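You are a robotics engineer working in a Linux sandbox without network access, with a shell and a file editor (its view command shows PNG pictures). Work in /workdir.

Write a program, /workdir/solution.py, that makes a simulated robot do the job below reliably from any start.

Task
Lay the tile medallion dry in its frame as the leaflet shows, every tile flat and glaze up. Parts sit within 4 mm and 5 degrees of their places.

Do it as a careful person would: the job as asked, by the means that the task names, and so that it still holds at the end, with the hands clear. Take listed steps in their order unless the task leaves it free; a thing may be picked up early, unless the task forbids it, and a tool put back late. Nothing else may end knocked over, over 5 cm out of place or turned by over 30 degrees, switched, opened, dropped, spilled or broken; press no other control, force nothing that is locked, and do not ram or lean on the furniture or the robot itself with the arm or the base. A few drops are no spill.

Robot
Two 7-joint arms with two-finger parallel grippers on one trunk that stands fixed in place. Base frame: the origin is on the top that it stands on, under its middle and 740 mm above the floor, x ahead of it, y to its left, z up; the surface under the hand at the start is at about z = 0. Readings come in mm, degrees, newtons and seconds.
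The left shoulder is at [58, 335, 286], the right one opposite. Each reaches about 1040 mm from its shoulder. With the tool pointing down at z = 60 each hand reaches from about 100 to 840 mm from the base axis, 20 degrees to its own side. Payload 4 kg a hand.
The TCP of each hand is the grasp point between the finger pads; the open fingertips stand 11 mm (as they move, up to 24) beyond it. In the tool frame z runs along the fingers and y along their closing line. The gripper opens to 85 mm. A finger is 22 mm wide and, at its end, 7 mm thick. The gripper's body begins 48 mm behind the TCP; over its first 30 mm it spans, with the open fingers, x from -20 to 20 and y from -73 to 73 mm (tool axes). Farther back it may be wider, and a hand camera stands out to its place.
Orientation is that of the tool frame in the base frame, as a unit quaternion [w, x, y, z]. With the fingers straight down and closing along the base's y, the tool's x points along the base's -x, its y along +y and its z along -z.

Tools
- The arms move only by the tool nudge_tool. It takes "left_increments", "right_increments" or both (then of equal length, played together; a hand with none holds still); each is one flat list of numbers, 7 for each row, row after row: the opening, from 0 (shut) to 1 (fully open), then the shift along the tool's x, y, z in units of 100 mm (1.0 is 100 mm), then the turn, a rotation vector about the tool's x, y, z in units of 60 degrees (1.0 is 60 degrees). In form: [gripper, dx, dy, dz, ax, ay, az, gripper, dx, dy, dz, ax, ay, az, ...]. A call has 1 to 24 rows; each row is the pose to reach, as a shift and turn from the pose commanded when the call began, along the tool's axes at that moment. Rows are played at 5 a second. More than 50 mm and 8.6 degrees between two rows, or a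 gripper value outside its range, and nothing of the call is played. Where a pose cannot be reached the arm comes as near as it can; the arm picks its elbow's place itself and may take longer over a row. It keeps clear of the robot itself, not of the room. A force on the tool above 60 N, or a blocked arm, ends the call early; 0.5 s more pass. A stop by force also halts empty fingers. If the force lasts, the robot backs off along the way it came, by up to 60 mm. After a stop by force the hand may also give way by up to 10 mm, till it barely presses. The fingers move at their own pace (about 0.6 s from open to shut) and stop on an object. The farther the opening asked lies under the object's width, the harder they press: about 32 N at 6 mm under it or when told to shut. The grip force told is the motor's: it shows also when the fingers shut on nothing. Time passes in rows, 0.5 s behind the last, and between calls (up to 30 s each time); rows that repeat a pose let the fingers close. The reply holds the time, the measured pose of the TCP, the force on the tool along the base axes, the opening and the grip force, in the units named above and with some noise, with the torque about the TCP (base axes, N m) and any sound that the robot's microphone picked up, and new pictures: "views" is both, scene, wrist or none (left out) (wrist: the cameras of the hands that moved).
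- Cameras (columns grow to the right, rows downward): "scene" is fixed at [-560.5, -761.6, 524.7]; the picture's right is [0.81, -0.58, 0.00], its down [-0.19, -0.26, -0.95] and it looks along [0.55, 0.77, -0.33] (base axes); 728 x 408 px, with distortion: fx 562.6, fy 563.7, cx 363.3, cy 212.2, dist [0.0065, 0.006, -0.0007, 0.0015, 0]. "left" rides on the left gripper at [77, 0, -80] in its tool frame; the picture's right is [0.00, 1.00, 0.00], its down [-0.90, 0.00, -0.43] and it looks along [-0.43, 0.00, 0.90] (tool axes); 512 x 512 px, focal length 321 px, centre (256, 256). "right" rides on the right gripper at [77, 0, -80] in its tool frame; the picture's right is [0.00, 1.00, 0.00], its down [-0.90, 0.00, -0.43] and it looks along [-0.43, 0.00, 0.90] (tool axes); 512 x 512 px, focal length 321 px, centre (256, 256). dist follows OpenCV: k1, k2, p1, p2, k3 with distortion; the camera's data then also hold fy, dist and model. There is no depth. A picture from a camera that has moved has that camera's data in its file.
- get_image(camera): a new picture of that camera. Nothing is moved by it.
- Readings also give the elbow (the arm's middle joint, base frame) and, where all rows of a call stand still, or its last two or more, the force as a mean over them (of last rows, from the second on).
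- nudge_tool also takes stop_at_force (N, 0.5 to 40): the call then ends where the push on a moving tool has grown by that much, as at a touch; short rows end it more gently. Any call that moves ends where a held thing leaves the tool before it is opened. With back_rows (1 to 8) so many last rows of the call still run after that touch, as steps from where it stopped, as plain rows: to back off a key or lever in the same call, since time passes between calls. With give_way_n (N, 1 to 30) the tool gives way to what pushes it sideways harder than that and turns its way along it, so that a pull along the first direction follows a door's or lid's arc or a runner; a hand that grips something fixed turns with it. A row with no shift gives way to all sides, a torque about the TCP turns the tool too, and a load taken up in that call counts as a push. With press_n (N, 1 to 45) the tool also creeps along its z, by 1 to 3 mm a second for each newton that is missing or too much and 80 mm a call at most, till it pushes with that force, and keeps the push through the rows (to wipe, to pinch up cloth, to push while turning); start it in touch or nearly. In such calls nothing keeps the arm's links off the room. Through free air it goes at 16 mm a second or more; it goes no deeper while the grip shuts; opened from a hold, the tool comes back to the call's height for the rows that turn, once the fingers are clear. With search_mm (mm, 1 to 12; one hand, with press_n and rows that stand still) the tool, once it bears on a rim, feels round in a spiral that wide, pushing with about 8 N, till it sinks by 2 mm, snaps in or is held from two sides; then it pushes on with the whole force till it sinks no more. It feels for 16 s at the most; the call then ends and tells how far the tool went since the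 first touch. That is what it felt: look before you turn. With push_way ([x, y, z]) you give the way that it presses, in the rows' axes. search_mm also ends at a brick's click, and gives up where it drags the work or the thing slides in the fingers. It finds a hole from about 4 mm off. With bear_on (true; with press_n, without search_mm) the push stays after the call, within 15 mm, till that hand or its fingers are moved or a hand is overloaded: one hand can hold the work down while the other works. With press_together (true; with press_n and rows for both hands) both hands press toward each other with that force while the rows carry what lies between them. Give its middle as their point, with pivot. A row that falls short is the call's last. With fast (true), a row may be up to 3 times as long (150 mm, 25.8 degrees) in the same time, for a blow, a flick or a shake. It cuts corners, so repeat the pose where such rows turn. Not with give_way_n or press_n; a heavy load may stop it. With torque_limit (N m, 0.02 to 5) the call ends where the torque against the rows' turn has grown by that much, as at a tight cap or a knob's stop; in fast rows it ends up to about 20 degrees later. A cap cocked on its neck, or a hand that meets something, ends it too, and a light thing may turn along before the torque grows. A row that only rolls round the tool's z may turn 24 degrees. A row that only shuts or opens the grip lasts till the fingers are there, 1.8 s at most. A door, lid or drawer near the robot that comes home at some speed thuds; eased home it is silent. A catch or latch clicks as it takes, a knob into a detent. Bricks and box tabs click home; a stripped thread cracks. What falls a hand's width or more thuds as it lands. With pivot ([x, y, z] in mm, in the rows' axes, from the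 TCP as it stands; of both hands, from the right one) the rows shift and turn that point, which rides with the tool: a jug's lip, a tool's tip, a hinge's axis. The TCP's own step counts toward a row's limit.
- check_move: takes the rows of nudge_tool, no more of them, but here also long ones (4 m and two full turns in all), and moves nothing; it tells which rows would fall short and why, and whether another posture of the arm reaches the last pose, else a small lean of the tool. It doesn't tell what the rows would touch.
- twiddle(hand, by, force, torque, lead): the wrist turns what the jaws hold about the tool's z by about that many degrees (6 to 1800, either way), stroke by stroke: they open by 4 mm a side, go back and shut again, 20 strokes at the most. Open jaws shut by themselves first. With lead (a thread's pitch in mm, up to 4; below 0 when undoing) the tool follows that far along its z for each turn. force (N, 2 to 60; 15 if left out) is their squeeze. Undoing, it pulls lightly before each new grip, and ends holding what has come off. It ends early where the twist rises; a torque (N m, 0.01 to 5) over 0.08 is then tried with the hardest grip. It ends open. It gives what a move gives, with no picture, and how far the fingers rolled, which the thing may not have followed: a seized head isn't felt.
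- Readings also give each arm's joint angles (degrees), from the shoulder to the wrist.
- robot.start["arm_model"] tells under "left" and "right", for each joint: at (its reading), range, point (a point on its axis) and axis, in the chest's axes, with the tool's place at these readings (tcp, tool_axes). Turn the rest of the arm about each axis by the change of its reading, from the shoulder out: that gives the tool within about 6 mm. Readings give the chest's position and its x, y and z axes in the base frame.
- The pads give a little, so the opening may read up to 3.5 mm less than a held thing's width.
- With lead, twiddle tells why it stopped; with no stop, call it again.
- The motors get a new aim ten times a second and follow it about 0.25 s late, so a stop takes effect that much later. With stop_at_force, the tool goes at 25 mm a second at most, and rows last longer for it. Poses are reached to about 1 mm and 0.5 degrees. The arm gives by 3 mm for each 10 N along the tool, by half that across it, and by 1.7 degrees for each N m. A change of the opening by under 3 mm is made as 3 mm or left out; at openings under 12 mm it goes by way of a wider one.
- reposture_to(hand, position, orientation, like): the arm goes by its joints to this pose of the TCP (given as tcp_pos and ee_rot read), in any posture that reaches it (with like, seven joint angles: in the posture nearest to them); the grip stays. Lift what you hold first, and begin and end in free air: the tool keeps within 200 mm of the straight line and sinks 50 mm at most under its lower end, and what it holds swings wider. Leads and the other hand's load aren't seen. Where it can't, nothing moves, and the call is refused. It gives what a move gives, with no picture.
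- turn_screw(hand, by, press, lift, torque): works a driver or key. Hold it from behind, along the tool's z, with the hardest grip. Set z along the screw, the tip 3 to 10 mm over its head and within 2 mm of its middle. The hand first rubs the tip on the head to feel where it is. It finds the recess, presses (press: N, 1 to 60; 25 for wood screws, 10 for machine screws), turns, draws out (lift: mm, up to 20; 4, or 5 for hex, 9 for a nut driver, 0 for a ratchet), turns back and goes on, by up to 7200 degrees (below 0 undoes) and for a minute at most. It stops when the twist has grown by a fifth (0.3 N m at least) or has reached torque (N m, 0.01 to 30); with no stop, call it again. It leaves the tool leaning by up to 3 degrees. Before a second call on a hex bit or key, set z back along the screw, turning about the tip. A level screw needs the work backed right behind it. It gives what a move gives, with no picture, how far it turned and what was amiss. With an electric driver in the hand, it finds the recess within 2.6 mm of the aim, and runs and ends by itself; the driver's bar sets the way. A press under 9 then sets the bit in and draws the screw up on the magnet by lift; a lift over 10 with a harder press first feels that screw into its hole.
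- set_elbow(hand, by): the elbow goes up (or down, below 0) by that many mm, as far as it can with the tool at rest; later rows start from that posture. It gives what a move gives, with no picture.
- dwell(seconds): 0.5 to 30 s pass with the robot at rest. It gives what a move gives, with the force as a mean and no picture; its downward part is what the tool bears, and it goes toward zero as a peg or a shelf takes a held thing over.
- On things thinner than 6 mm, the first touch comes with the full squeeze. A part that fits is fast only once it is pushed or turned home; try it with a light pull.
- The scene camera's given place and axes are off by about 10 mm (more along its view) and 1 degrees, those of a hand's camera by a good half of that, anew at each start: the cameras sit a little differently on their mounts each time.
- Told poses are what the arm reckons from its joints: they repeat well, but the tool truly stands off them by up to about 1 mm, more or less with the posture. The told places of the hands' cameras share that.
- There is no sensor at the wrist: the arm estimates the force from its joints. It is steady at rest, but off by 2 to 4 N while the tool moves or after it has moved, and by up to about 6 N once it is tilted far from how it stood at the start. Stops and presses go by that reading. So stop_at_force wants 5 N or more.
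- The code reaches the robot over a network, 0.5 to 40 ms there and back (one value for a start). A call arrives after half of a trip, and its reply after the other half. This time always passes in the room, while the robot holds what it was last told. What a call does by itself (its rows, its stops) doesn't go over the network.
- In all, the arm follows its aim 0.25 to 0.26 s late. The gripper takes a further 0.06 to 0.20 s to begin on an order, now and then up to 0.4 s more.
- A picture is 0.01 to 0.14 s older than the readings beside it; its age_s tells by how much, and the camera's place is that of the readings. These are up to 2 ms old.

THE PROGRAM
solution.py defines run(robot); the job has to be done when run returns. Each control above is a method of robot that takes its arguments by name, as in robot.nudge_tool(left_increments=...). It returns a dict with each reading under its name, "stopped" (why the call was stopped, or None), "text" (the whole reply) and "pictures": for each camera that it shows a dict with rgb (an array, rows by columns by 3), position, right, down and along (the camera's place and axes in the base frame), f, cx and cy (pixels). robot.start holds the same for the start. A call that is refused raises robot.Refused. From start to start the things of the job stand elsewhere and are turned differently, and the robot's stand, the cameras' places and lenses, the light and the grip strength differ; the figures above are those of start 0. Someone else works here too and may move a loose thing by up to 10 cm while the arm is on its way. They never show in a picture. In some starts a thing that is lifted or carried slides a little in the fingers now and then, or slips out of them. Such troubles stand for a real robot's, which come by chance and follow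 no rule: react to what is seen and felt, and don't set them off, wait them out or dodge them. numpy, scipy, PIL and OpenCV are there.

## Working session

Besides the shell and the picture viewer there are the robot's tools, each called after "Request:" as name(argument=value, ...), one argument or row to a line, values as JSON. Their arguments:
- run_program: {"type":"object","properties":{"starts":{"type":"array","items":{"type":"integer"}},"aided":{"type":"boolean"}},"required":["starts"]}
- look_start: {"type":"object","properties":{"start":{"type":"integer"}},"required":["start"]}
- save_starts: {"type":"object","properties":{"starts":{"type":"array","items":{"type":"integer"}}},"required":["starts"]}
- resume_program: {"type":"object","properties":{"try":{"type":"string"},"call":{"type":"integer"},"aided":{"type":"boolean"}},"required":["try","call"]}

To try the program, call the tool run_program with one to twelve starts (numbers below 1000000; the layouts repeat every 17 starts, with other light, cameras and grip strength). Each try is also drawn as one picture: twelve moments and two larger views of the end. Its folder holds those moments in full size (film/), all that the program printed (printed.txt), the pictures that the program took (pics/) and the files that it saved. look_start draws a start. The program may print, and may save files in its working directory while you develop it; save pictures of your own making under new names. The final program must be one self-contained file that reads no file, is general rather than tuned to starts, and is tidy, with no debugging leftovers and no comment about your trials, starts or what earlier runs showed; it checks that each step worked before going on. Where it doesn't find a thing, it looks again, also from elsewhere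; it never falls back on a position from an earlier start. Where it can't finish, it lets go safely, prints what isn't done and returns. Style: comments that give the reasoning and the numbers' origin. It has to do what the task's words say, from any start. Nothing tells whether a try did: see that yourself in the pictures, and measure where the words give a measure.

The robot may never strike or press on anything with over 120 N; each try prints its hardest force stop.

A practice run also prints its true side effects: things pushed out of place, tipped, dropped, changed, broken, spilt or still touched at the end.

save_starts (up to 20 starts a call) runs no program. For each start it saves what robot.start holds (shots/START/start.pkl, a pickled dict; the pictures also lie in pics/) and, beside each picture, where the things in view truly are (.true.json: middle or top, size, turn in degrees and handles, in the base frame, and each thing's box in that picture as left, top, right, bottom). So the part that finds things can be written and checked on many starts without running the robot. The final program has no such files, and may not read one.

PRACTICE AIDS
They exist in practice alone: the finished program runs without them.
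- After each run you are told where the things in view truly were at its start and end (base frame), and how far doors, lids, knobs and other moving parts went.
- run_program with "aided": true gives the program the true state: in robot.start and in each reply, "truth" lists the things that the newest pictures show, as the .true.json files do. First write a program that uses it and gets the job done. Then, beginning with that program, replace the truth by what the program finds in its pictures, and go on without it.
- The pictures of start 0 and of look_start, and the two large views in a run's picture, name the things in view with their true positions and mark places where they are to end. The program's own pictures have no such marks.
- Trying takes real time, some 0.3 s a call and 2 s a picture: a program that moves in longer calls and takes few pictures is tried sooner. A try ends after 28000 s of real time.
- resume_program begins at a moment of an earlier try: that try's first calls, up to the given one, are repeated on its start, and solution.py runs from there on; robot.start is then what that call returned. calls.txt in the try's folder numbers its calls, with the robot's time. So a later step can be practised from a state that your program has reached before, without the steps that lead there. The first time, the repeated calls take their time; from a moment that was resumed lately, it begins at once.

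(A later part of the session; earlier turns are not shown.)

```bash
cd /workdir && cat src/10_vision.py
```

```text
# ---------------------------------------------------------------------------------------------
# Pictures
# ---------------------------------------------------------------------------------------------

# Pictures are balanced so that the blue table top has this colour; that cancels the cast and the
# brightness of each camera, and all colour limits below are relative to it.
TABLE_RGB = np.array([105.0, 125.0, 147.0], np.float32)

# Per kind, weights on red, green and blue that make it brighter than what it may lie next to.
# Glare adds white, which weights that sum to 0 cancel. Brown needs a second set against wood.
CONTRAST = {
    "green": [(-0.7, 1.2, -0.5)],
    "cream": [(0.2, 1.0, -0.4)],
    "star": [(-0.5, -0.4, 0.9)],
    "pencil": [(1.0, -0.8, -0.2), (-0.2, -0.5, 0.7)],
    "wood": [(1.0, 0.0, -0.4)],
}


class Camera:
    """A hand camera: where it is told to be on the tool, and how far it is off that."""

    def __init__(self, picture, tool):
        self.mount = tool.inverse() * told_pose(picture)
        self.error = np.zeros(6)
        self.calibrated = False
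        self.table_rgb = TABLE_RGB

    def balance(self, views):
        """Take the table's colour as the commonest one on the table just before the robot."""
        x, y = np.meshgrid(np.arange(120, 480, 6.0), np.arange(-360, 360, 6.0))
        points = np.stack([x, y, 0 * x], -1).reshape(-1, 3)
        samples = []
        for view in views:
            uv = view.project(points)
            u, v = uv[view.shows(uv)].round().astype(int).T
            samples.append(cv2.blur(view.raw, (3, 3))[v, u])
        logs = np.log(np.vstack(samples) + 4.0)
        hue = logs[:, [0, 2]] - logs[:, [1]]
        mode = np.median(hue, axis=0)
        for radius in (0.15, 0.1, 0.06, 0.06):
            near = np.linalg.norm(hue - mode, axis=1) < radius
            mode = hue[near].mean(0)
        self.table_rgb = (np.exp(np.median(logs[near], axis=0)) - 4.0).astype(np.float32)


def told_pose(picture):
    axes = np.array([picture["right"], picture["down"], picture["along"]]).T
    return Pose(picture["position"], Rotation.from_matrix(axes).as_matrix())


class View:
    """One picture of a hand camera."""

    def __init__(self, camera, picture, opening):
        self.camera, self.opening = camera, opening
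        self.raw = np.asarray(picture["rgb"], np.float32)
        self.told = told_pose(picture)
        self.tool = self.told * camera.mount.inverse()
        self.f = float(picture["f"])
        self.centre = np.array([picture["cx"], picture["cy"]]) - 0.5
        self.refresh()

    def refresh(self):
        """Take up the camera's latest calibration, and mask the gripper."""
        self.pose = self.told.varied(self.camera.error)
        self.rgb = self.raw * (TABLE_RGB / self.camera.table_rgb)
        self.open = np.ones(self.raw.shape[:2], np.uint8)
        self._classes = None
        gap, tip = self.opening / 2, tip_reach(self.opening)
        slack = 1.2 if self.camera.calibrated else 7.0
        self.hide(self.tool(box_corners((-38, 38), (-45, 45), (-70, -52))))
        for side in (-1, 1):
            pad = box_corners((-11 - slack, 11 + slack), (gap - slack, gap + 7 + slack), (tip - 39, tip + slack))
            back = box_corners((-9 - slack, 9 + slack), (gap + 6, gap + 15 + slack), (tip - 39, tip - 5))
            links = np.vstack([box_corners((-20, 20), (gap + 1 - slack, gap + 38), (tip - 38 + slack,)),
                               box_corners((-20, 20), (5, 75), (-55,))])
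            for part in (pad, back, links):
                self.hide(self.tool(part * [1, side, 1]))

    def hide(self, corners, mask=None):
        uv = np.clip(self.project(corners), -3000, 3000).round().astype(np.int32)
        cv2.fillConvexPoly(self.open if mask is None else mask, cv2.convexHull(uv), 0)

    def project(self, points, pose=None):
        pose = pose or self.pose
        q = (np.asarray(points, float) - pose.p) @ pose.R
        return q[..., :2] / np.maximum(q[..., 2:], 1.0) * self.f + self.centre

    def shows(self, uv, mask=None):
        mask = self.open if mask is None else mask
        rows, columns = mask.shape
        u, v = uv[..., 0], uv[..., 1]
        inside = (u > 2) & (v > 2) & (u < columns - 3) & (v < rows - 3)
        return inside & (mask[np.clip(v, 0, rows - 1).astype(int), np.clip(u, 0, columns - 1).astype(int)] > 0)

    def sample(self, image, points):
        """The image at a two-dimensional array of points, and which of them it shows."""
        uv = np.clip(self.project(points), -9, 9999).astype(np.float32)
        return cv2.remap(image, uv, None, cv2.INTER_LINEAR), self.shows(uv)

    def classes(self):
        """For each material, from 0 to 1, how much each pixel looks like it."""
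        if self._classes is None:
            logs = np.log((cv2.GaussianBlur(self.rgb, (0, 0), 0.8) + 4.0) / (TABLE_RGB + 4.0))
            red, light, blue = logs[..., 0] - logs[..., 1], logs[..., 1], logs[..., 2] - logs[..., 1]
            # Against the table, (red, blue) is about (-0.3, -0.35) for green, (0.2, -0.3) for
            # cream, (0.45, -0.6) for wood, (0.5, -0.2) for brown and (0.15, -0.16) for grey.
            # Glare draws each of them toward grey.
            wood = ramp(red, 0.25, 0.35) * ramp(blue, -0.33, -0.43)
            self._classes = {
                "table": ramp(np.hypot(red, blue), 0.16, 0.10) * ramp(light, -1.5, -1.2),
                "wood": wood * ramp(light, -0.9, -0.6),
                "green": ramp(blue, -0.08, -0.16) * ramp(red, 0.08, 0.01),
                "cream": ramp(blue, -0.12, -0.2) * ramp(red, 0.06, 0.12) * (1 - wood) * ramp(light, -0.05, 0.15),
                "pencil": ramp(red, 0.14, 0.26) * (1 - wood) * ramp(light, 0.3, 0.1) * ramp(red + blue, -0.05, 0.05),
                "blue": ramp(blue, 0.07, 0.16),
                "white": ramp(light, 0.1, 0.35),
            }
        return self._classes


class Grid:
    """A level raster, rows along y and columns along x, on which pictures are laid out."""

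    def __init__(self, low, high, cell):
        self.low, self.cell = np.array(low, float), cell
        self.xy = np.stack(np.meshgrid(np.arange(low[0], high[0], cell), np.arange(low[1], high[1], cell)), -1)

    def points(self, z):
        return np.dstack([self.xy, np.full(self.xy.shape[:2], z)])

    def best_pose(self, layers, yaws, score):
        """Where and how turned a pattern of boxes fits best, as (score, x, y, yaw).

        score is given a function mean(layer, length, width, dx, dy), which averages a layer over a
        box of the pattern for all of the pattern's places at once.
        """
        rows, columns = self.xy.shape[:2]
        side = int(math.hypot(rows, columns)) + 2
        best = (-math.inf, 0.0, 0.0, 0.0)
        for yaw in yaws:
            back = np.zeros((2, 3))
            back[:, :2] = turned(yaw)[:2, :2]
            back[:, 2] = np.array([columns, rows]) / 2 - back[:, :2] @ [side / 2, side / 2]
            upright = [cv2.warpAffine(layer.astype(np.float32), back, (side, side),
                                      flags=cv2.INTER_LINEAR | cv2.WARP_INVERSE_MAP) for layer in layers]

            def mean(layer, length, width, dx=0.0, dy=0.0):
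                box = tuple(2 * int(extent / self.cell / 2) + 1 for extent in (length, width))
                means = cv2.blur(upright[layer], box, borderType=cv2.BORDER_CONSTANT)
                return np.roll(means, (-round(dy / self.cell), -round(dx / self.cell)), (0, 1))

            _, top, _, where = cv2.minMaxLoc(score(mean))
            if top > best[0]:
                best = (top, *(self.low + self.cell * (back @ [*where, 1])), yaw)
        return best


def work_area(cell):
    """All of the table that the arms can get at."""
    return Grid((-200, -900), (1200, 900), cell)


def ring_mean(mean, layer, length, width, band):
    """The mean over a band round a box."""
    inner, outer = length * width, (length + 2 * band) * (width + 2 * band)
    return (mean(layer, length + 2 * band, width + 2 * band) * outer
            - mean(layer, length, width) * inner) / (outer - inner)


# ---------------------------------------------------------------------------------------------
# Finding things by their colour and shape, to a few millimetres
# ---------------------------------------------------------------------------------------------

def find_frame(views):
    """The frame as a square ring of wood, or None. Its turn is known to a quarter only."""
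    grid = work_area(4.0)
    wood, seen = 0.0, 0.01
    for view in views:
        layer, shown = view.sample(view.classes()["wood"], grid.points(RIM))
        wood, seen = wood + layer * shown, seen + shown

    def score(mean):
        sides = ([mean(0, 2 * INNER, 20, 0, s * 100) for s in (-1, 1)]
                 + [mean(0, 20, 2 * INNER, s * 100) for s in (-1, 1)])
        return (np.mean(sides, 0) + np.min(sides, 0)) / 2 - mean(0, 150, 150)

    fit, x, y, yaw = grid.best_pose([wood / seen], np.arange(0, 90, 2.0), score)
    return Pose.level(x, y, 0, yaw) if fit > 0.25 else None


def turn_to_top(frame, views):
    """The frame's pose turned so that its y points at the rail with the dark lettering."""
    u, v = np.meshgrid(np.arange(-36, 36, 0.5), np.arange(INNER + 4, OUTER - 4, 0.5))
    strip = np.dstack([u, v, np.full(u.shape, RIM)])
    choices = [frame.spun(turn) for turn in (0, 90, 180, 270)]
    ink = []
    for choice in choices:
        shares = [0.0]
        for view in views:
            red, shown = view.sample(view.rgb[..., 0], choice(strip))
            if shown.all():
                shares.append(np.mean(red < 0.62 * np.percentile(red, 70)))
        ink.append(np.median(shares[1:] or shares))
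    order = np.argsort(ink)
    if ink[order[-1]] < ink[order[-2]] + 0.04:
        return None
    return choices[order[-1]]


class Table:
    """Where pictures show the table bare, and its whole top as the convex hull of that."""

    def __init__(self, views):
        self.grid = work_area(4.0)
        self.bare = np.zeros(self.grid.xy.shape[:2], np.float32)
        for view in views:
            layer, shown = view.sample(view.classes()["table"], self.grid.points(0))
            self.bare = np.maximum(self.bare, layer * shown)
        solid = cv2.morphologyEx((self.bare > 0.5).astype(np.uint8), cv2.MORPH_OPEN, np.ones((7, 7), np.uint8))
        outlines, _ = cv2.findContours(solid, cv2.RETR_EXTERNAL, cv2.CHAIN_APPROX_SIMPLE)
        self.top = np.zeros_like(solid)
        if outlines:
            cv2.fillConvexPoly(self.top, cv2.convexHull(max(outlines, key=cv2.contourArea)), 1)

    def holds(self, points):
        cells = np.round((points[..., :2] - self.grid.low) / self.grid.cell).astype(int)
        inside = np.clip(cells, 0, np.array(self.top.shape[::-1]) - 1)
        return (self.top[inside[..., 1], inside[..., 0]] > 0) & np.all(cells == inside, -1)


def find_leaflet(table, frame):
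    """The middle of the leaflet's lower edge, with x pointing out of its face, or None.

    It is the patch of its size that hides the table while the table shows before and beside it.
    """
    def score(mean):
        before = mean(0, 16, LEAFLET_WIDTH, 12)
        behind = mean(0, 24, LEAFLET_WIDTH - 10, -14) + mean(0, 110, LEAFLET_WIDTH - 10, -60)
        beside = [mean(0, 50, 24, -25, s * (LEAFLET_WIDTH / 2 + 16)) for s in (-1, 1)]
        frame_before = mean(1, 400, 440, 320) > 1e-4
        return ((before + beside[0] + beside[1]) / 3 - behind) * frame_before

    # It stands to be read by one who works at the frame, so the frame's middle lies before it.
    middle = np.linalg.norm(table.grid.xy - frame.p[:2], axis=-1) < 10
    fit, x, y, yaw = table.grid.best_pose([table.bare, middle], np.arange(0, 360, 2.0), score)
    return Pose.level(x, y, 0, yaw) if fit > 0.55 else None


def find_tiles(view, kind, grid, ground, allowed, known):
    """The tiles of a kind that a picture shows, lying at the ground's height in a raster's allowed cells.

    known lists the corners of tiles of that kind that are not wanted; a wanted one may overlap them.
    """
    found = []
    length, width, height, _ = SIZES[kind]
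    points = grid.points(ground + (height if kind != "pencil" else 0.7 * height))
    glaze, shown = view.sample(view.classes()["blue" if kind == "star" else kind], points)
    white = view.sample(view.classes()["white"], points)[0] * shown
    unknown = np.ones_like(view.open)
    for corners in known:
        view.hide(corners, unknown)
    unknown = view.sample(unknown, points)[0]
    # Glare can wash out most of a tile's colour, but on the bare table it still stands out.
    glare = (1 - view.sample(view.classes()["table"], points)[0]) * (1 - glaze) * shown * (ground == 0)
    glaze, overlap = glaze * shown * allowed * unknown, glaze * shown * (1 - unknown)
    blobs = cv2.morphologyEx((glaze > 0.5).astype(np.uint8), cv2.MORPH_CLOSE, np.ones((3, 3), np.uint8))
    _, labels, stats, _ = cv2.connectedComponentsWithStats(blobs)

    def score(mean):
        around = ring_mean(mean, 0, length + 4, width + 6, 8)
        if kind == "star":  # a blue border, and white in the middle
            return np.minimum(ring_mean(mean, 0, 37, 37, 6) / 0.85, 1.6 * mean(1, 22, 22)) - around
        washed = np.maximum(mean(3, length - 2, width - 2) - ring_mean(mean, 3, length + 4, width + 6, 8), 0)
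        return mean(0, length - 2, width - 2) + 0.6 * (mean(2, length - 2, width - 2) + washed) - around

    for label, (column, row, columns, rows, cells) in enumerate(stats):
        share = cells * grid.cell ** 2 / (length * width)
        if label == 0 or not 0.25 < share < 6:
            continue
        pad = int((20 + length * max(0.0, 1 - share)) / grid.cell)
        window = np.s_[max(row - pad, 0):row + rows + pad, max(column - pad, 0):column + columns + pad]
        xy = grid.xy[window]
        patch = Grid(xy[0, 0], xy[-1, -1] + grid.cell / 2, grid.cell)
        rest = glaze[window] * cv2.dilate((labels[window] == label).astype(np.uint8), np.ones((3, 3), np.uint8))
        # Tiles of one kind that touch make one blob: take them out of it one by one.
        for _ in range(3):
            layers = [rest, white[window], overlap[window], glare[window]]
            yaw = patch.best_pose(layers, np.arange(0, 90 if kind == "star" else 180, 5.0), score)[3]
            fit, x, y, yaw = patch.best_pose(layers, yaw + np.arange(-3, 3.1, 1.0), score)
            if fit < 0.55:
                break
            tile = Tile(kind, Pose.level(x, y, 0, yaw), fit)
            covered = tile.distance(patch.points(0)) < 3
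            tile.pose = tile.pose.at_height(np.mean(ground[window][covered]))
            rest = rest * ~covered
            if view.shows(view.project(tile.corners())).mean() < 0.9:
                tile.score -= 0.3
            found.append(tile)
            if rest.sum() * grid.cell ** 2 < 0.5 * length * width:
                break
    return found


# ---------------------------------------------------------------------------------------------
# Measuring things by their edges, to a few tenths of a millimetre
# ---------------------------------------------------------------------------------------------

# Points on a thing's edges in its own axes, the level way out of it there, and the edge's number.
Outline = namedtuple("Outline", "points outward side")
Fit = namedtuple("Fit", "pose support seen misfit marks")


def join_edges(edges):
    """An outline from (outward direction, distance from the middle, height, half length) each."""
    points, outward, side = [], [], []
    for number, (normal, distance, z, half) in enumerate(edges):
        normal = np.array(normal, float)
        along = np.linspace(-half, half, max(7, int(half / 1.5)))
        points.append(normal * distance + UP * z + np.outer(along, np.cross(UP, normal)))
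        outward.append(np.tile(normal, (len(along), 1)))
        side.append(np.full(len(along), number))
    return Outline(np.vstack(points), np.vstack(outward), np.concatenate(side))


SIDES = ((1, 0, 0), (0, 1, 0), (-1, 0, 0), (0, -1, 0))
FRAME_OUTLINE = join_edges([(side, OUTER, RIM, OUTER - 4) for side in SIDES]
                           + [(-np.array(side), -INNER, RIM, INNER - 4) for side in SIDES])


def tile_outline(tile, view, feet):
    """A tile's rounded top edges where the view grazes them; with feet, a side in view counts too."""
    length, width, height, radius = tile.size
    eye = tile.pose.inverse()(view.pose.p)
    edges = []
    for side in SIDES:
        distance, half = (length / 2, width / 2) if side[0] else (width / 2, length / 2)
        graze = math.atan2(distance - eye @ side, eye[2] - height)
        if graze < 0:
            edges.append((side, distance, 0.0 if feet else height - radius, half - radius - 1))
        else:
            edges.append((side, distance - radius * (1 - math.cos(graze)),
                          height - radius * (1 - math.sin(graze)), half - radius - 1))
    return join_edges(edges)


def trace_edges(view, kind, mask, pose, outline, reach):
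    """Look across each outline point, up to reach pixels off, for the steepest fall in contrast."""
    uv = view.project(pose(outline.points))
    along = view.project(pose(outline.points + np.cross(UP, outline.outward))) - uv
    along /= np.linalg.norm(along, axis=1, keepdims=True) + 1e-9
    normal = along[:, ::-1] * [1, -1]
    normal *= np.sign(np.sum((view.project(pose(outline.points + outline.outward)) - uv) * normal, 1))[:, None]
    offsets = np.arange(-reach - 3, reach + 3.01, 0.25)
    across = uv[:, None] + normal[:, None] * offsets[:, None]
    profile = np.mean([cv2.remap(view.rgb, np.clip(across + along[:, None] * step, -9, 9999).astype(np.float32), None,
                                 cv2.INTER_LINEAR, borderMode=cv2.BORDER_REPLICATE) for step in (-2, -1, 0, 1, 2)], 0)
    fall = np.max(-4 * gaussian_filter1d(profile @ np.array(CONTRAST[kind]).T, 2.5, axis=1, order=1), axis=2)
    peaks = (fall >= np.roll(fall, 1, 1)) & (fall > np.roll(fall, -1, 1)) & (np.abs(offsets) <= reach)
    best = np.argmax(fall * peaks * np.exp(-0.5 * (offsets / reach) ** 2), axis=1).clip(1, len(offsets) - 2)
    rows = np.arange(len(uv))
    before, peak, after = fall[rows, best - 1], fall[rows, best], fall[rows, best + 1]
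    offset = offsets[best] + 0.125 * np.clip((after - before) / (2 * peak - before - after + 1e-6), -1, 1)
    spots = uv + normal * offset[:, None]
    shown = view.shows(uv + 2 * normal, mask) & view.shows(uv - 2 * normal, mask)
    # The grain alone makes falls of up to about 1.5 grey levels a pixel.
    return spots, normal, shown, shown & view.shows(spots, mask) & peaks[rows, best] & (peak > 2.0)


def fit_outline(view, kind, pose, outline, spread, reach, hidden=()):
    """Move an outline from pose onto the picture's edges.

    spread is how far the pose may be off along and about each of its axes, and reach how far its
    edges may be, in mm. hidden lists the corners of things in the way. The result tells, edge by
    edge, how many points are in view and what share of these lies on an edge of the picture.
    """
    mask = view.open.copy()
    for corners in hidden:
        view.hide(corners, mask)
    scale = view.f / np.linalg.norm(pose.p - view.pose.p)
    # Rounded edges blur by 0.6 mm, and a pencil tile's flanks mirror their surroundings for twice that.
    blur = max(1.2, scale * (1.3 if kind == "pencil" else 0.65))
    # An edge's points share their errors, so each edge counts as one point good to a third of that.
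    weight = 3 / blur / np.sqrt(np.bincount(outline.side))[outline.side]
    spread, x = np.array(spread, float), np.zeros(6)
    for reach in np.maximum(reach * scale / np.array([1, 2, 4, 8]), 1.5 + blur):
        spots, normal, shown, good = trace_edges(view, kind, mask, pose.varied(x), outline, reach)

        def misses(x):
            return np.sum((view.project(pose.varied(x)(outline.points)) - spots) * normal, 1)

        for width in np.maximum(reach / np.array([1.5, 3, 4]), blur):
            miss = misses(x)
            slope = np.stack([(misses(x + step) - miss) / 0.01 for step in np.eye(6) * 0.01], 1)
            trust = good * weight ** 2 / (1 + (miss / width) ** 2) ** 2
            x -= np.linalg.solve(slope.T * trust @ slope + np.diag(spread ** -2),
                                 slope.T * trust @ miss + x / spread ** 2)
    on_edge = good & (np.abs(misses(x)) < blur)
    seen = np.bincount(outline.side, shown)
    support = np.bincount(outline.side, on_edge) / np.maximum(seen, 1)
    off = np.where(good, np.minimum(np.abs(misses(x)), 1.5 * blur), 1.5 * blur)
    misfit = np.sum(shown * (weight * off) ** 2) + np.sum((x / spread) ** 2)
    return Fit(pose.varied(x), support, seen, misfit, (outline.points[on_edge], spots[on_edge], normal[on_edge]))


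def fit_tile(view, tile, spread, reach, hidden=()):
    """A side that faces the camera may look like the glaze or lie in shadow, so try it both ways."""
    fits = [fit_outline(view, tile.kind, tile.pose, tile_outline(tile, view, feet), spread, reach, hidden)
            for feet in (True, False)]
    return min(fits, key=lambda fit: fit.misfit)


def clay_tint(view, tile, ys):
    """How yellow the yellowest of some lines along a pencil tile's upper face is.

    Green less blue, which glare leaves alone, is up to 5 for the glaze and from 13 for bare clay.
    """
    x, y = np.meshgrid(np.arange(-78, 78, 2.0), ys)
    rgb, shown = view.sample(view.rgb, tile.pose(np.dstack([x, y, np.full(x.shape, tile.size.height - 1.5)])))
    tints = np.max((rgb[..., 1] - rgb[..., 2]) * shown, 0)[shown[len(ys) // 2]]
    return np.median(tints) if len(tints) else 0.0


def shows_underside(view, tile):
    return tile.kind == "pencil" and clay_tint(view, tile, [0.0]) > 9


def glaze_side(view, tile):
    """1 or -1: along which way of its y a toppled pencil tile has its top. Its foot's 2 mm are bare."""
    foot = np.arange(7.0, 11.0, 0.5)
    return 1 if clay_tint(view, tile, -foot) > clay_tint(view, tile, foot) else -1


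def mean_support(fit):
    return np.sum(fit.support * (fit.seen >= 4)) / max(np.sum(fit.seen >= 4), 1)


def quality(fit):
    """The mean support of the edges in view; 0 unless they pin the thing down both ways."""
    support = fit.support * (fit.seen >= 4)
    return mean_support(fit) if min(support[0::2].max(), support[1::2].max()) >= 0.5 else 0.0


def calibrate(views, frame):
    """Find each camera's error on its mount from pictures of the frame with the hand turned.

    Returns the frame's pose, or None if the pictures are too few or do not agree.
    """
    marks = []
    for view in views:
        fit = fit_outline(view, "wood", frame, FRAME_OUTLINE, (15, 15, 15, 2, 2, 3), 22)
        fit = fit_outline(view, "wood", fit.pose, FRAME_OUTLINE, (8, 8, 8, 2, 2, 2), 7)
        if quality(fit) > 0.6 and np.sum(fit.support * fit.seen > 15) >= 5:
            marks.append((view, *fit.marks))
    used = [view.camera for view, *_ in marks]
    cameras = list(dict.fromkeys(view.camera for view in views))
    if any(used.count(camera) < 3 for camera in cameras):
        return None

    def unpack(x):
        return frame.varied([x[0], x[1], 0, 0, 0, x[2]]), dict(zip(cameras, x[3:].reshape(-1, 6)))

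    def misses(x):
        pose, errors = unpack(x)
        each = [np.sum((view.project(pose(points), view.told.varied(errors[view.camera])) - spots) * normal, 1)
                for view, points, spots, normal in marks]
        # A mount is good to about 6 mm and 0.6 degrees; that settles what the pictures leave open.
        return np.concatenate(each + [2 * error / [6, 6, 10, 0.6, 0.6, 0.6] for error in errors.values()])

    result = least_squares(misses, np.concatenate([np.zeros(3)] + [camera.error for camera in cameras]), loss="soft_l1")
    if np.median(np.abs(result.fun)) > 1.5:
        return None
    frame, errors = unpack(result.x)
    for camera in cameras:
        camera.error, camera.calibrated = errors[camera], True
    return frame
```

```bash
cd /workdir && f=$(ls -d runs/*_start38 | tail -1); awk '/\[564 /{f=1} f' $f/out.txt | head -60 | cut -c1-220; ls $f; sed -n 560,612p $f/calls.txt | cut -c1-150
```

```text
[564 727s v95]   load 12.8 [31.9  0.  -2.3  0.   0.   0. ] at [308.8 180.   39.8 150.2  -0.    0.3] TRUE [309.0, 181.0, 50.0] y150.0 t180 z[40.0, 60.0]
[564 727s v95]   meeting (array([402.6,  88.7, 100.2]), array([160.,   0., -55.]), array([336.2, 140.3, 108.3]), array([160.,   0.,  35.]))
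[566 736s v95]    reply: right hand out of reach, approached as far as the arm can row 1
[566 736s v95]    set_elbow [-18.1, 69.9, -77.1, 138.6, -31.3, -42.5, 2.5] [14.9, 36.5, -17.7, 139.5, 37.0, -44.3, -83.8]
[570 742s v96]   load 12.8 [ 31.9   0.   -2.3 180.    0.    0. ] at [378.8 120.4  84.9 -20.    0.1  54.8] TRUE [377.0, 114.0, 91.0] y160.0 t125 z[80.0, 102.0]
[573 748s v96]   feel False left [-0.7 -0.7  0. ] tip 73.6 load None
[580 769s v96]   feel True left [-0.2 -0.6  4.5] tip 2.2 load -0.7
[582 772s v96]   put down [580.  328.9 -30.3]
[582 772s v96] ===== top pencil tile
[586 778s v96] PRINT Setback: reposture_to was refused: it found no way there; nothing moved.
[588 779s v96] PRINT Setback: reposture_to was refused: it found no way there; nothing moved.
[590 780s v96] PRINT Setback: reposture_to was refused: it found no way there; nothing moved.
[590 780s v96] SURVEY AGAIN
[592 781s v96] PRINT Setback: reposture_to was refused: it found no way there; nothing moved.
[594 782s v96] PRINT Setback: reposture_to was refused: it found no way there; nothing moved.
[596 783s v96] PRINT Setback: reposture_to was refused: it found no way there; nothing moved.
[598 784s v96] PRINT Setback: reposture_to was refused: it found no way there; nothing moved.
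[598 784s v96] SURVEY AGAIN
[600 784s v96] PRINT Setback: reposture_to was refused: it found no way there; nothing moved.
[605 806s v97]   shift [-0.6  0.1  0.1  0.   0.   0. ]
[605 806s v97]   laid upper green tile  [0.6 1.1] 0.1 [ 311.  -116.7] TRUE [311.0, -116.0, 17.0] y90.0 t0 z[12.0, 22.0]
[605 806s v97]   laid star tile  [-0.1  0.8] 0.4 [260.7 -90.9] TRUE [261.0, -90.0, 17.0] y-90.0 t0 z[12.0, 22.0]
[605 806s v97]   laid left cream tile  [-0.3  1.8] -0.4 [286.7 -40.7] TRUE [287.0, -40.0, 17.0] y0.0 t0 z[12.0, 22.0]
[605 806s v97]   laid lower green tile  [-0.1  0.4] 0.1 [210.3 -65.8] TRUE [211.0, -65.0, 17.0] y-90.0 t0 z[12.0, 22.0]
[605 806s v97]   laid right cream tile  [-0.6  0.4] 0.3 [ 235.2 -140.4] TRUE [235.0, -139.0, 17.0] y0.0 t0 z[12.0, 22.0]
[605 806s v97] ===== top pencil tile
[607 811s v97]    reply: right hand would fall short row 9 (row 9: the arm would meet the robot's body; short by 56.0 mm and 97.0 degrees; no clear posture reaches the last pose from here; it does with t
[607 811s v97]   OBJECTED right [ 61.4 197.6 127.7] [ 61.4 197.6 127.7] 1
[608 811s v97]    reply: right hand would fall short row 9 (row 9: the arm would meet the robot's body; short by 35.0 mm and 82.0 degrees; another posture of the arm reaches the last pose)
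[608 811s v97]   OBJECTED right [ 85.3 180.2 116.6] [ 85.3 180.2 116.6] 1
[609 811s v97]    reply: right hand would fall short row 9 (row 9: the arm would meet the robot's body; short by 35.0 mm and 83.0 degrees; another posture of the arm reaches the last pose)
[609 811s v97]   OBJECTED right [ 85.9 179.8 167.6] [ 85.9 179.8 167.6] 1
[610 811s v97]    reply: right hand would fall short row 8, 9 (row 8: joint 6, 7 at its end (1 is at the shoulder); short by 22.0 mm and 51.0 degrees; another posture of the arm reaches the last pose)
[610 811s v97]   OBJECTED right [ 95.1 202.8 116.6] [ 95.1 202.8 116.6] 1
[611 811s v97]    reply: right hand would fall short row 9 (row 9: the arm would meet the robot's body; short by 23.0 mm and 57.0 degrees; another posture of the arm reaches the last pose)
[611 811s v97]   OBJECTED right [106.1 165.1  98.2] [106.1 165.1  98.2] 1
[612 811s v97]    reply: right hand would fall short row 9 (row 9: the arm would meet the robot's body; short by 58.0 mm and 99.0 degrees; another posture of the arm reaches the last pose)
[612 811s v97]   OBJECTED right [ 51.4 205.  177.1] [ 51.4 205.  177.1] 1
[613 811s v97]    reply: left hand would fall short row 8, 9 (row 8: joint 6, 7 at its end (1 is at the shoulder); short by 2.0 mm and 5.0 degrees; another posture of the arm reaches the last pose)
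[613 811s v97]   OBJECTED left [-24.3 225.8 237.5] [-24.3 225.8 237.5] 1
[614 811s v97]    reply: left hand would fall short row 8 (row 8: the arm would meet the robot's body; short by 34.0 mm and 200.0 degrees; another posture of the arm reaches the last pose)
[614 811s v97]   OBJECTED left [  4.3 204.7 125.3] [  4.3 204.7 125.3] 1
[615 811s v97]    reply: left hand would fall short row 8, 9 (row 8: joint 6, 7 at its end (1 is at the shoulder); short by 7.0 mm and 25.0 degrees; another posture of the arm reaches the last pose)
[615 811s v97]   OBJECTED left [-30.2 196.1 161.8] [-30.2 196.1 161.8] 1
[616 811s v97]    reply: left hand would fall short row 8, 9 (row 8: joint 6, 7 at its end (1 is at the shoulder); short by 3.0 mm and 20.0 degrees; another posture of the arm reaches the last pose)
[616 811s v97]   OBJECTED left [-23.5 197.9 237.5] [-23.5 197.9 237.5] 1
[617 811s v97]    reply: left hand would fall short row 8, 9 (row 8: the arm would meet the robot's body; short by 26.0 mm and 131.0 degrees; another posture of the arm reaches the last pose)
[617 811s v97]   OBJECTED left [ 10.3 206.2 175.2] [ 10.3 206.2 175.2] 1
[624 826s v98] pick right cost 1.5 [ 42.1 213.9  -0.1 143.4   0.    0. ] grip -26.0 [ 0. -5.] final TRUE [42.0, 214.0, 10.0] y-37.0 t0 z[0.0, 20.0]
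[631 838s v99]   feel True left [0.2 0.2 2.5] tip -0.7 load None
[638 845s v100]   load 13.2 [ 23.2   0.  -14.6   0.    5.    0. ] at [ 41.8 212.6  40.1 143.5   0.2   0.2] TRUE [41.0, 214.0, 51.0] y-37.0 t1 z[41.0, 61.0]
[641 853s v100]    reply: right hand out of reach, approached as far as the arm can row 1
[641 853s v100]    set_elbow [11.1, 43.7, -51.2, 111.9, 46.9, 52.9, 1.1] [34.3, 33.0, -14.7, 112.8, 17.9, 40.2, 28.6]
[642 853s v101]   load 12.8 [ 23.2   0.  -14.6   0.    5.    0. ] at [ 344.8 -100.9   41.   -90.2   -0.1    0.2] TRUE [345.0, -99.0, 49.0] y90.0 t3 z[35.0, 63.0]
[642 853s v101]   shift [ 0.  -0.2 -0.   0.  -0.  -0. ]
[644 854s v102]   load 12.8 [ 23.2   0.  -14.6   0.    5.    0. ] at [ 344.7 -100.6   26.8  -90.2   -0.1    0.2] TRUE [345.0, -99.0, 35.0] y90.0 t3 z[21.0, 49.0]
[644 854s v102]   shift [-0.2 -0.5 -0.  -0.  -0.  -0. ]
[648 859s v102]   feel True left [-0.2  0.8  3.2] tip 31.6 load 20.4
[652 864s v102]   feel True left [-0.4 -0.2  2.6] tip 23.5 load 12.3
[658 870s v103]   shift [-0.1 -0.2  0.   0.  -0.  -0. ]
calls.txt
film
film.png
out.txt
pics
printed.txt
solution.py
views.pkl
560 723.6 s nudge_tool
561 724.9 s nudge_tool
562 725.9 s nudge_tool
563 726.8 s nudge_tool
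564 726.8 s get_image
565 732.1 s nudge_tool
566 736.1 s set_elbow
567 739.2 s nudge_tool
568 740.8 s nudge_tool
569 742.5 s nudge_tool
570 742.5 s get_image
571 743.5 s nudge_tool
572 743.6 s check_move
573 747.9 s nudge_tool
574 749.8 s nudge_tool
575 751.8 s nudge_tool
576 753.5 s nudge_tool
577 759.3 s nudge_tool
578 764.1 s nudge_tool
579 765.6 s nudge_tool
580 768.8 s nudge_tool
581 770.8 s nudge_tool
582 772.3 s nudge_tool
583 775.8 s nudge_tool
584 776.7 s nudge_tool
585 777.7 s nudge_tool
586 778.6 s nudge_tool
587 779.6 s nudge_tool
588 780.6 s nudge_tool
589 781.6 s nudge_tool
590 782.6 s nudge_tool
591 783.5 s nudge_tool
592 784.5 s nudge_tool
593 785.5 s nudge_tool
594 801.8 s reposture_to
595 801.8 s check_move
596 806.4 s nudge_tool
597 806.4 s get_image
598 811.3 s nudge_tool
599 811.4 s check_move
600 811.5 s check_move
601 811.5 s check_move
602 811.5 s check_move
603 811.6 s check_move
604 811.7 s check_move
605 811.7 s check_move
606 811.8 s check_move
607 811.9 s check_move
608 812.0 s check_move
609 812.0 s check_move
610 812.1 s check_move
611 816.8 s nudge_tool
612 818.7 s nudge_tool
```

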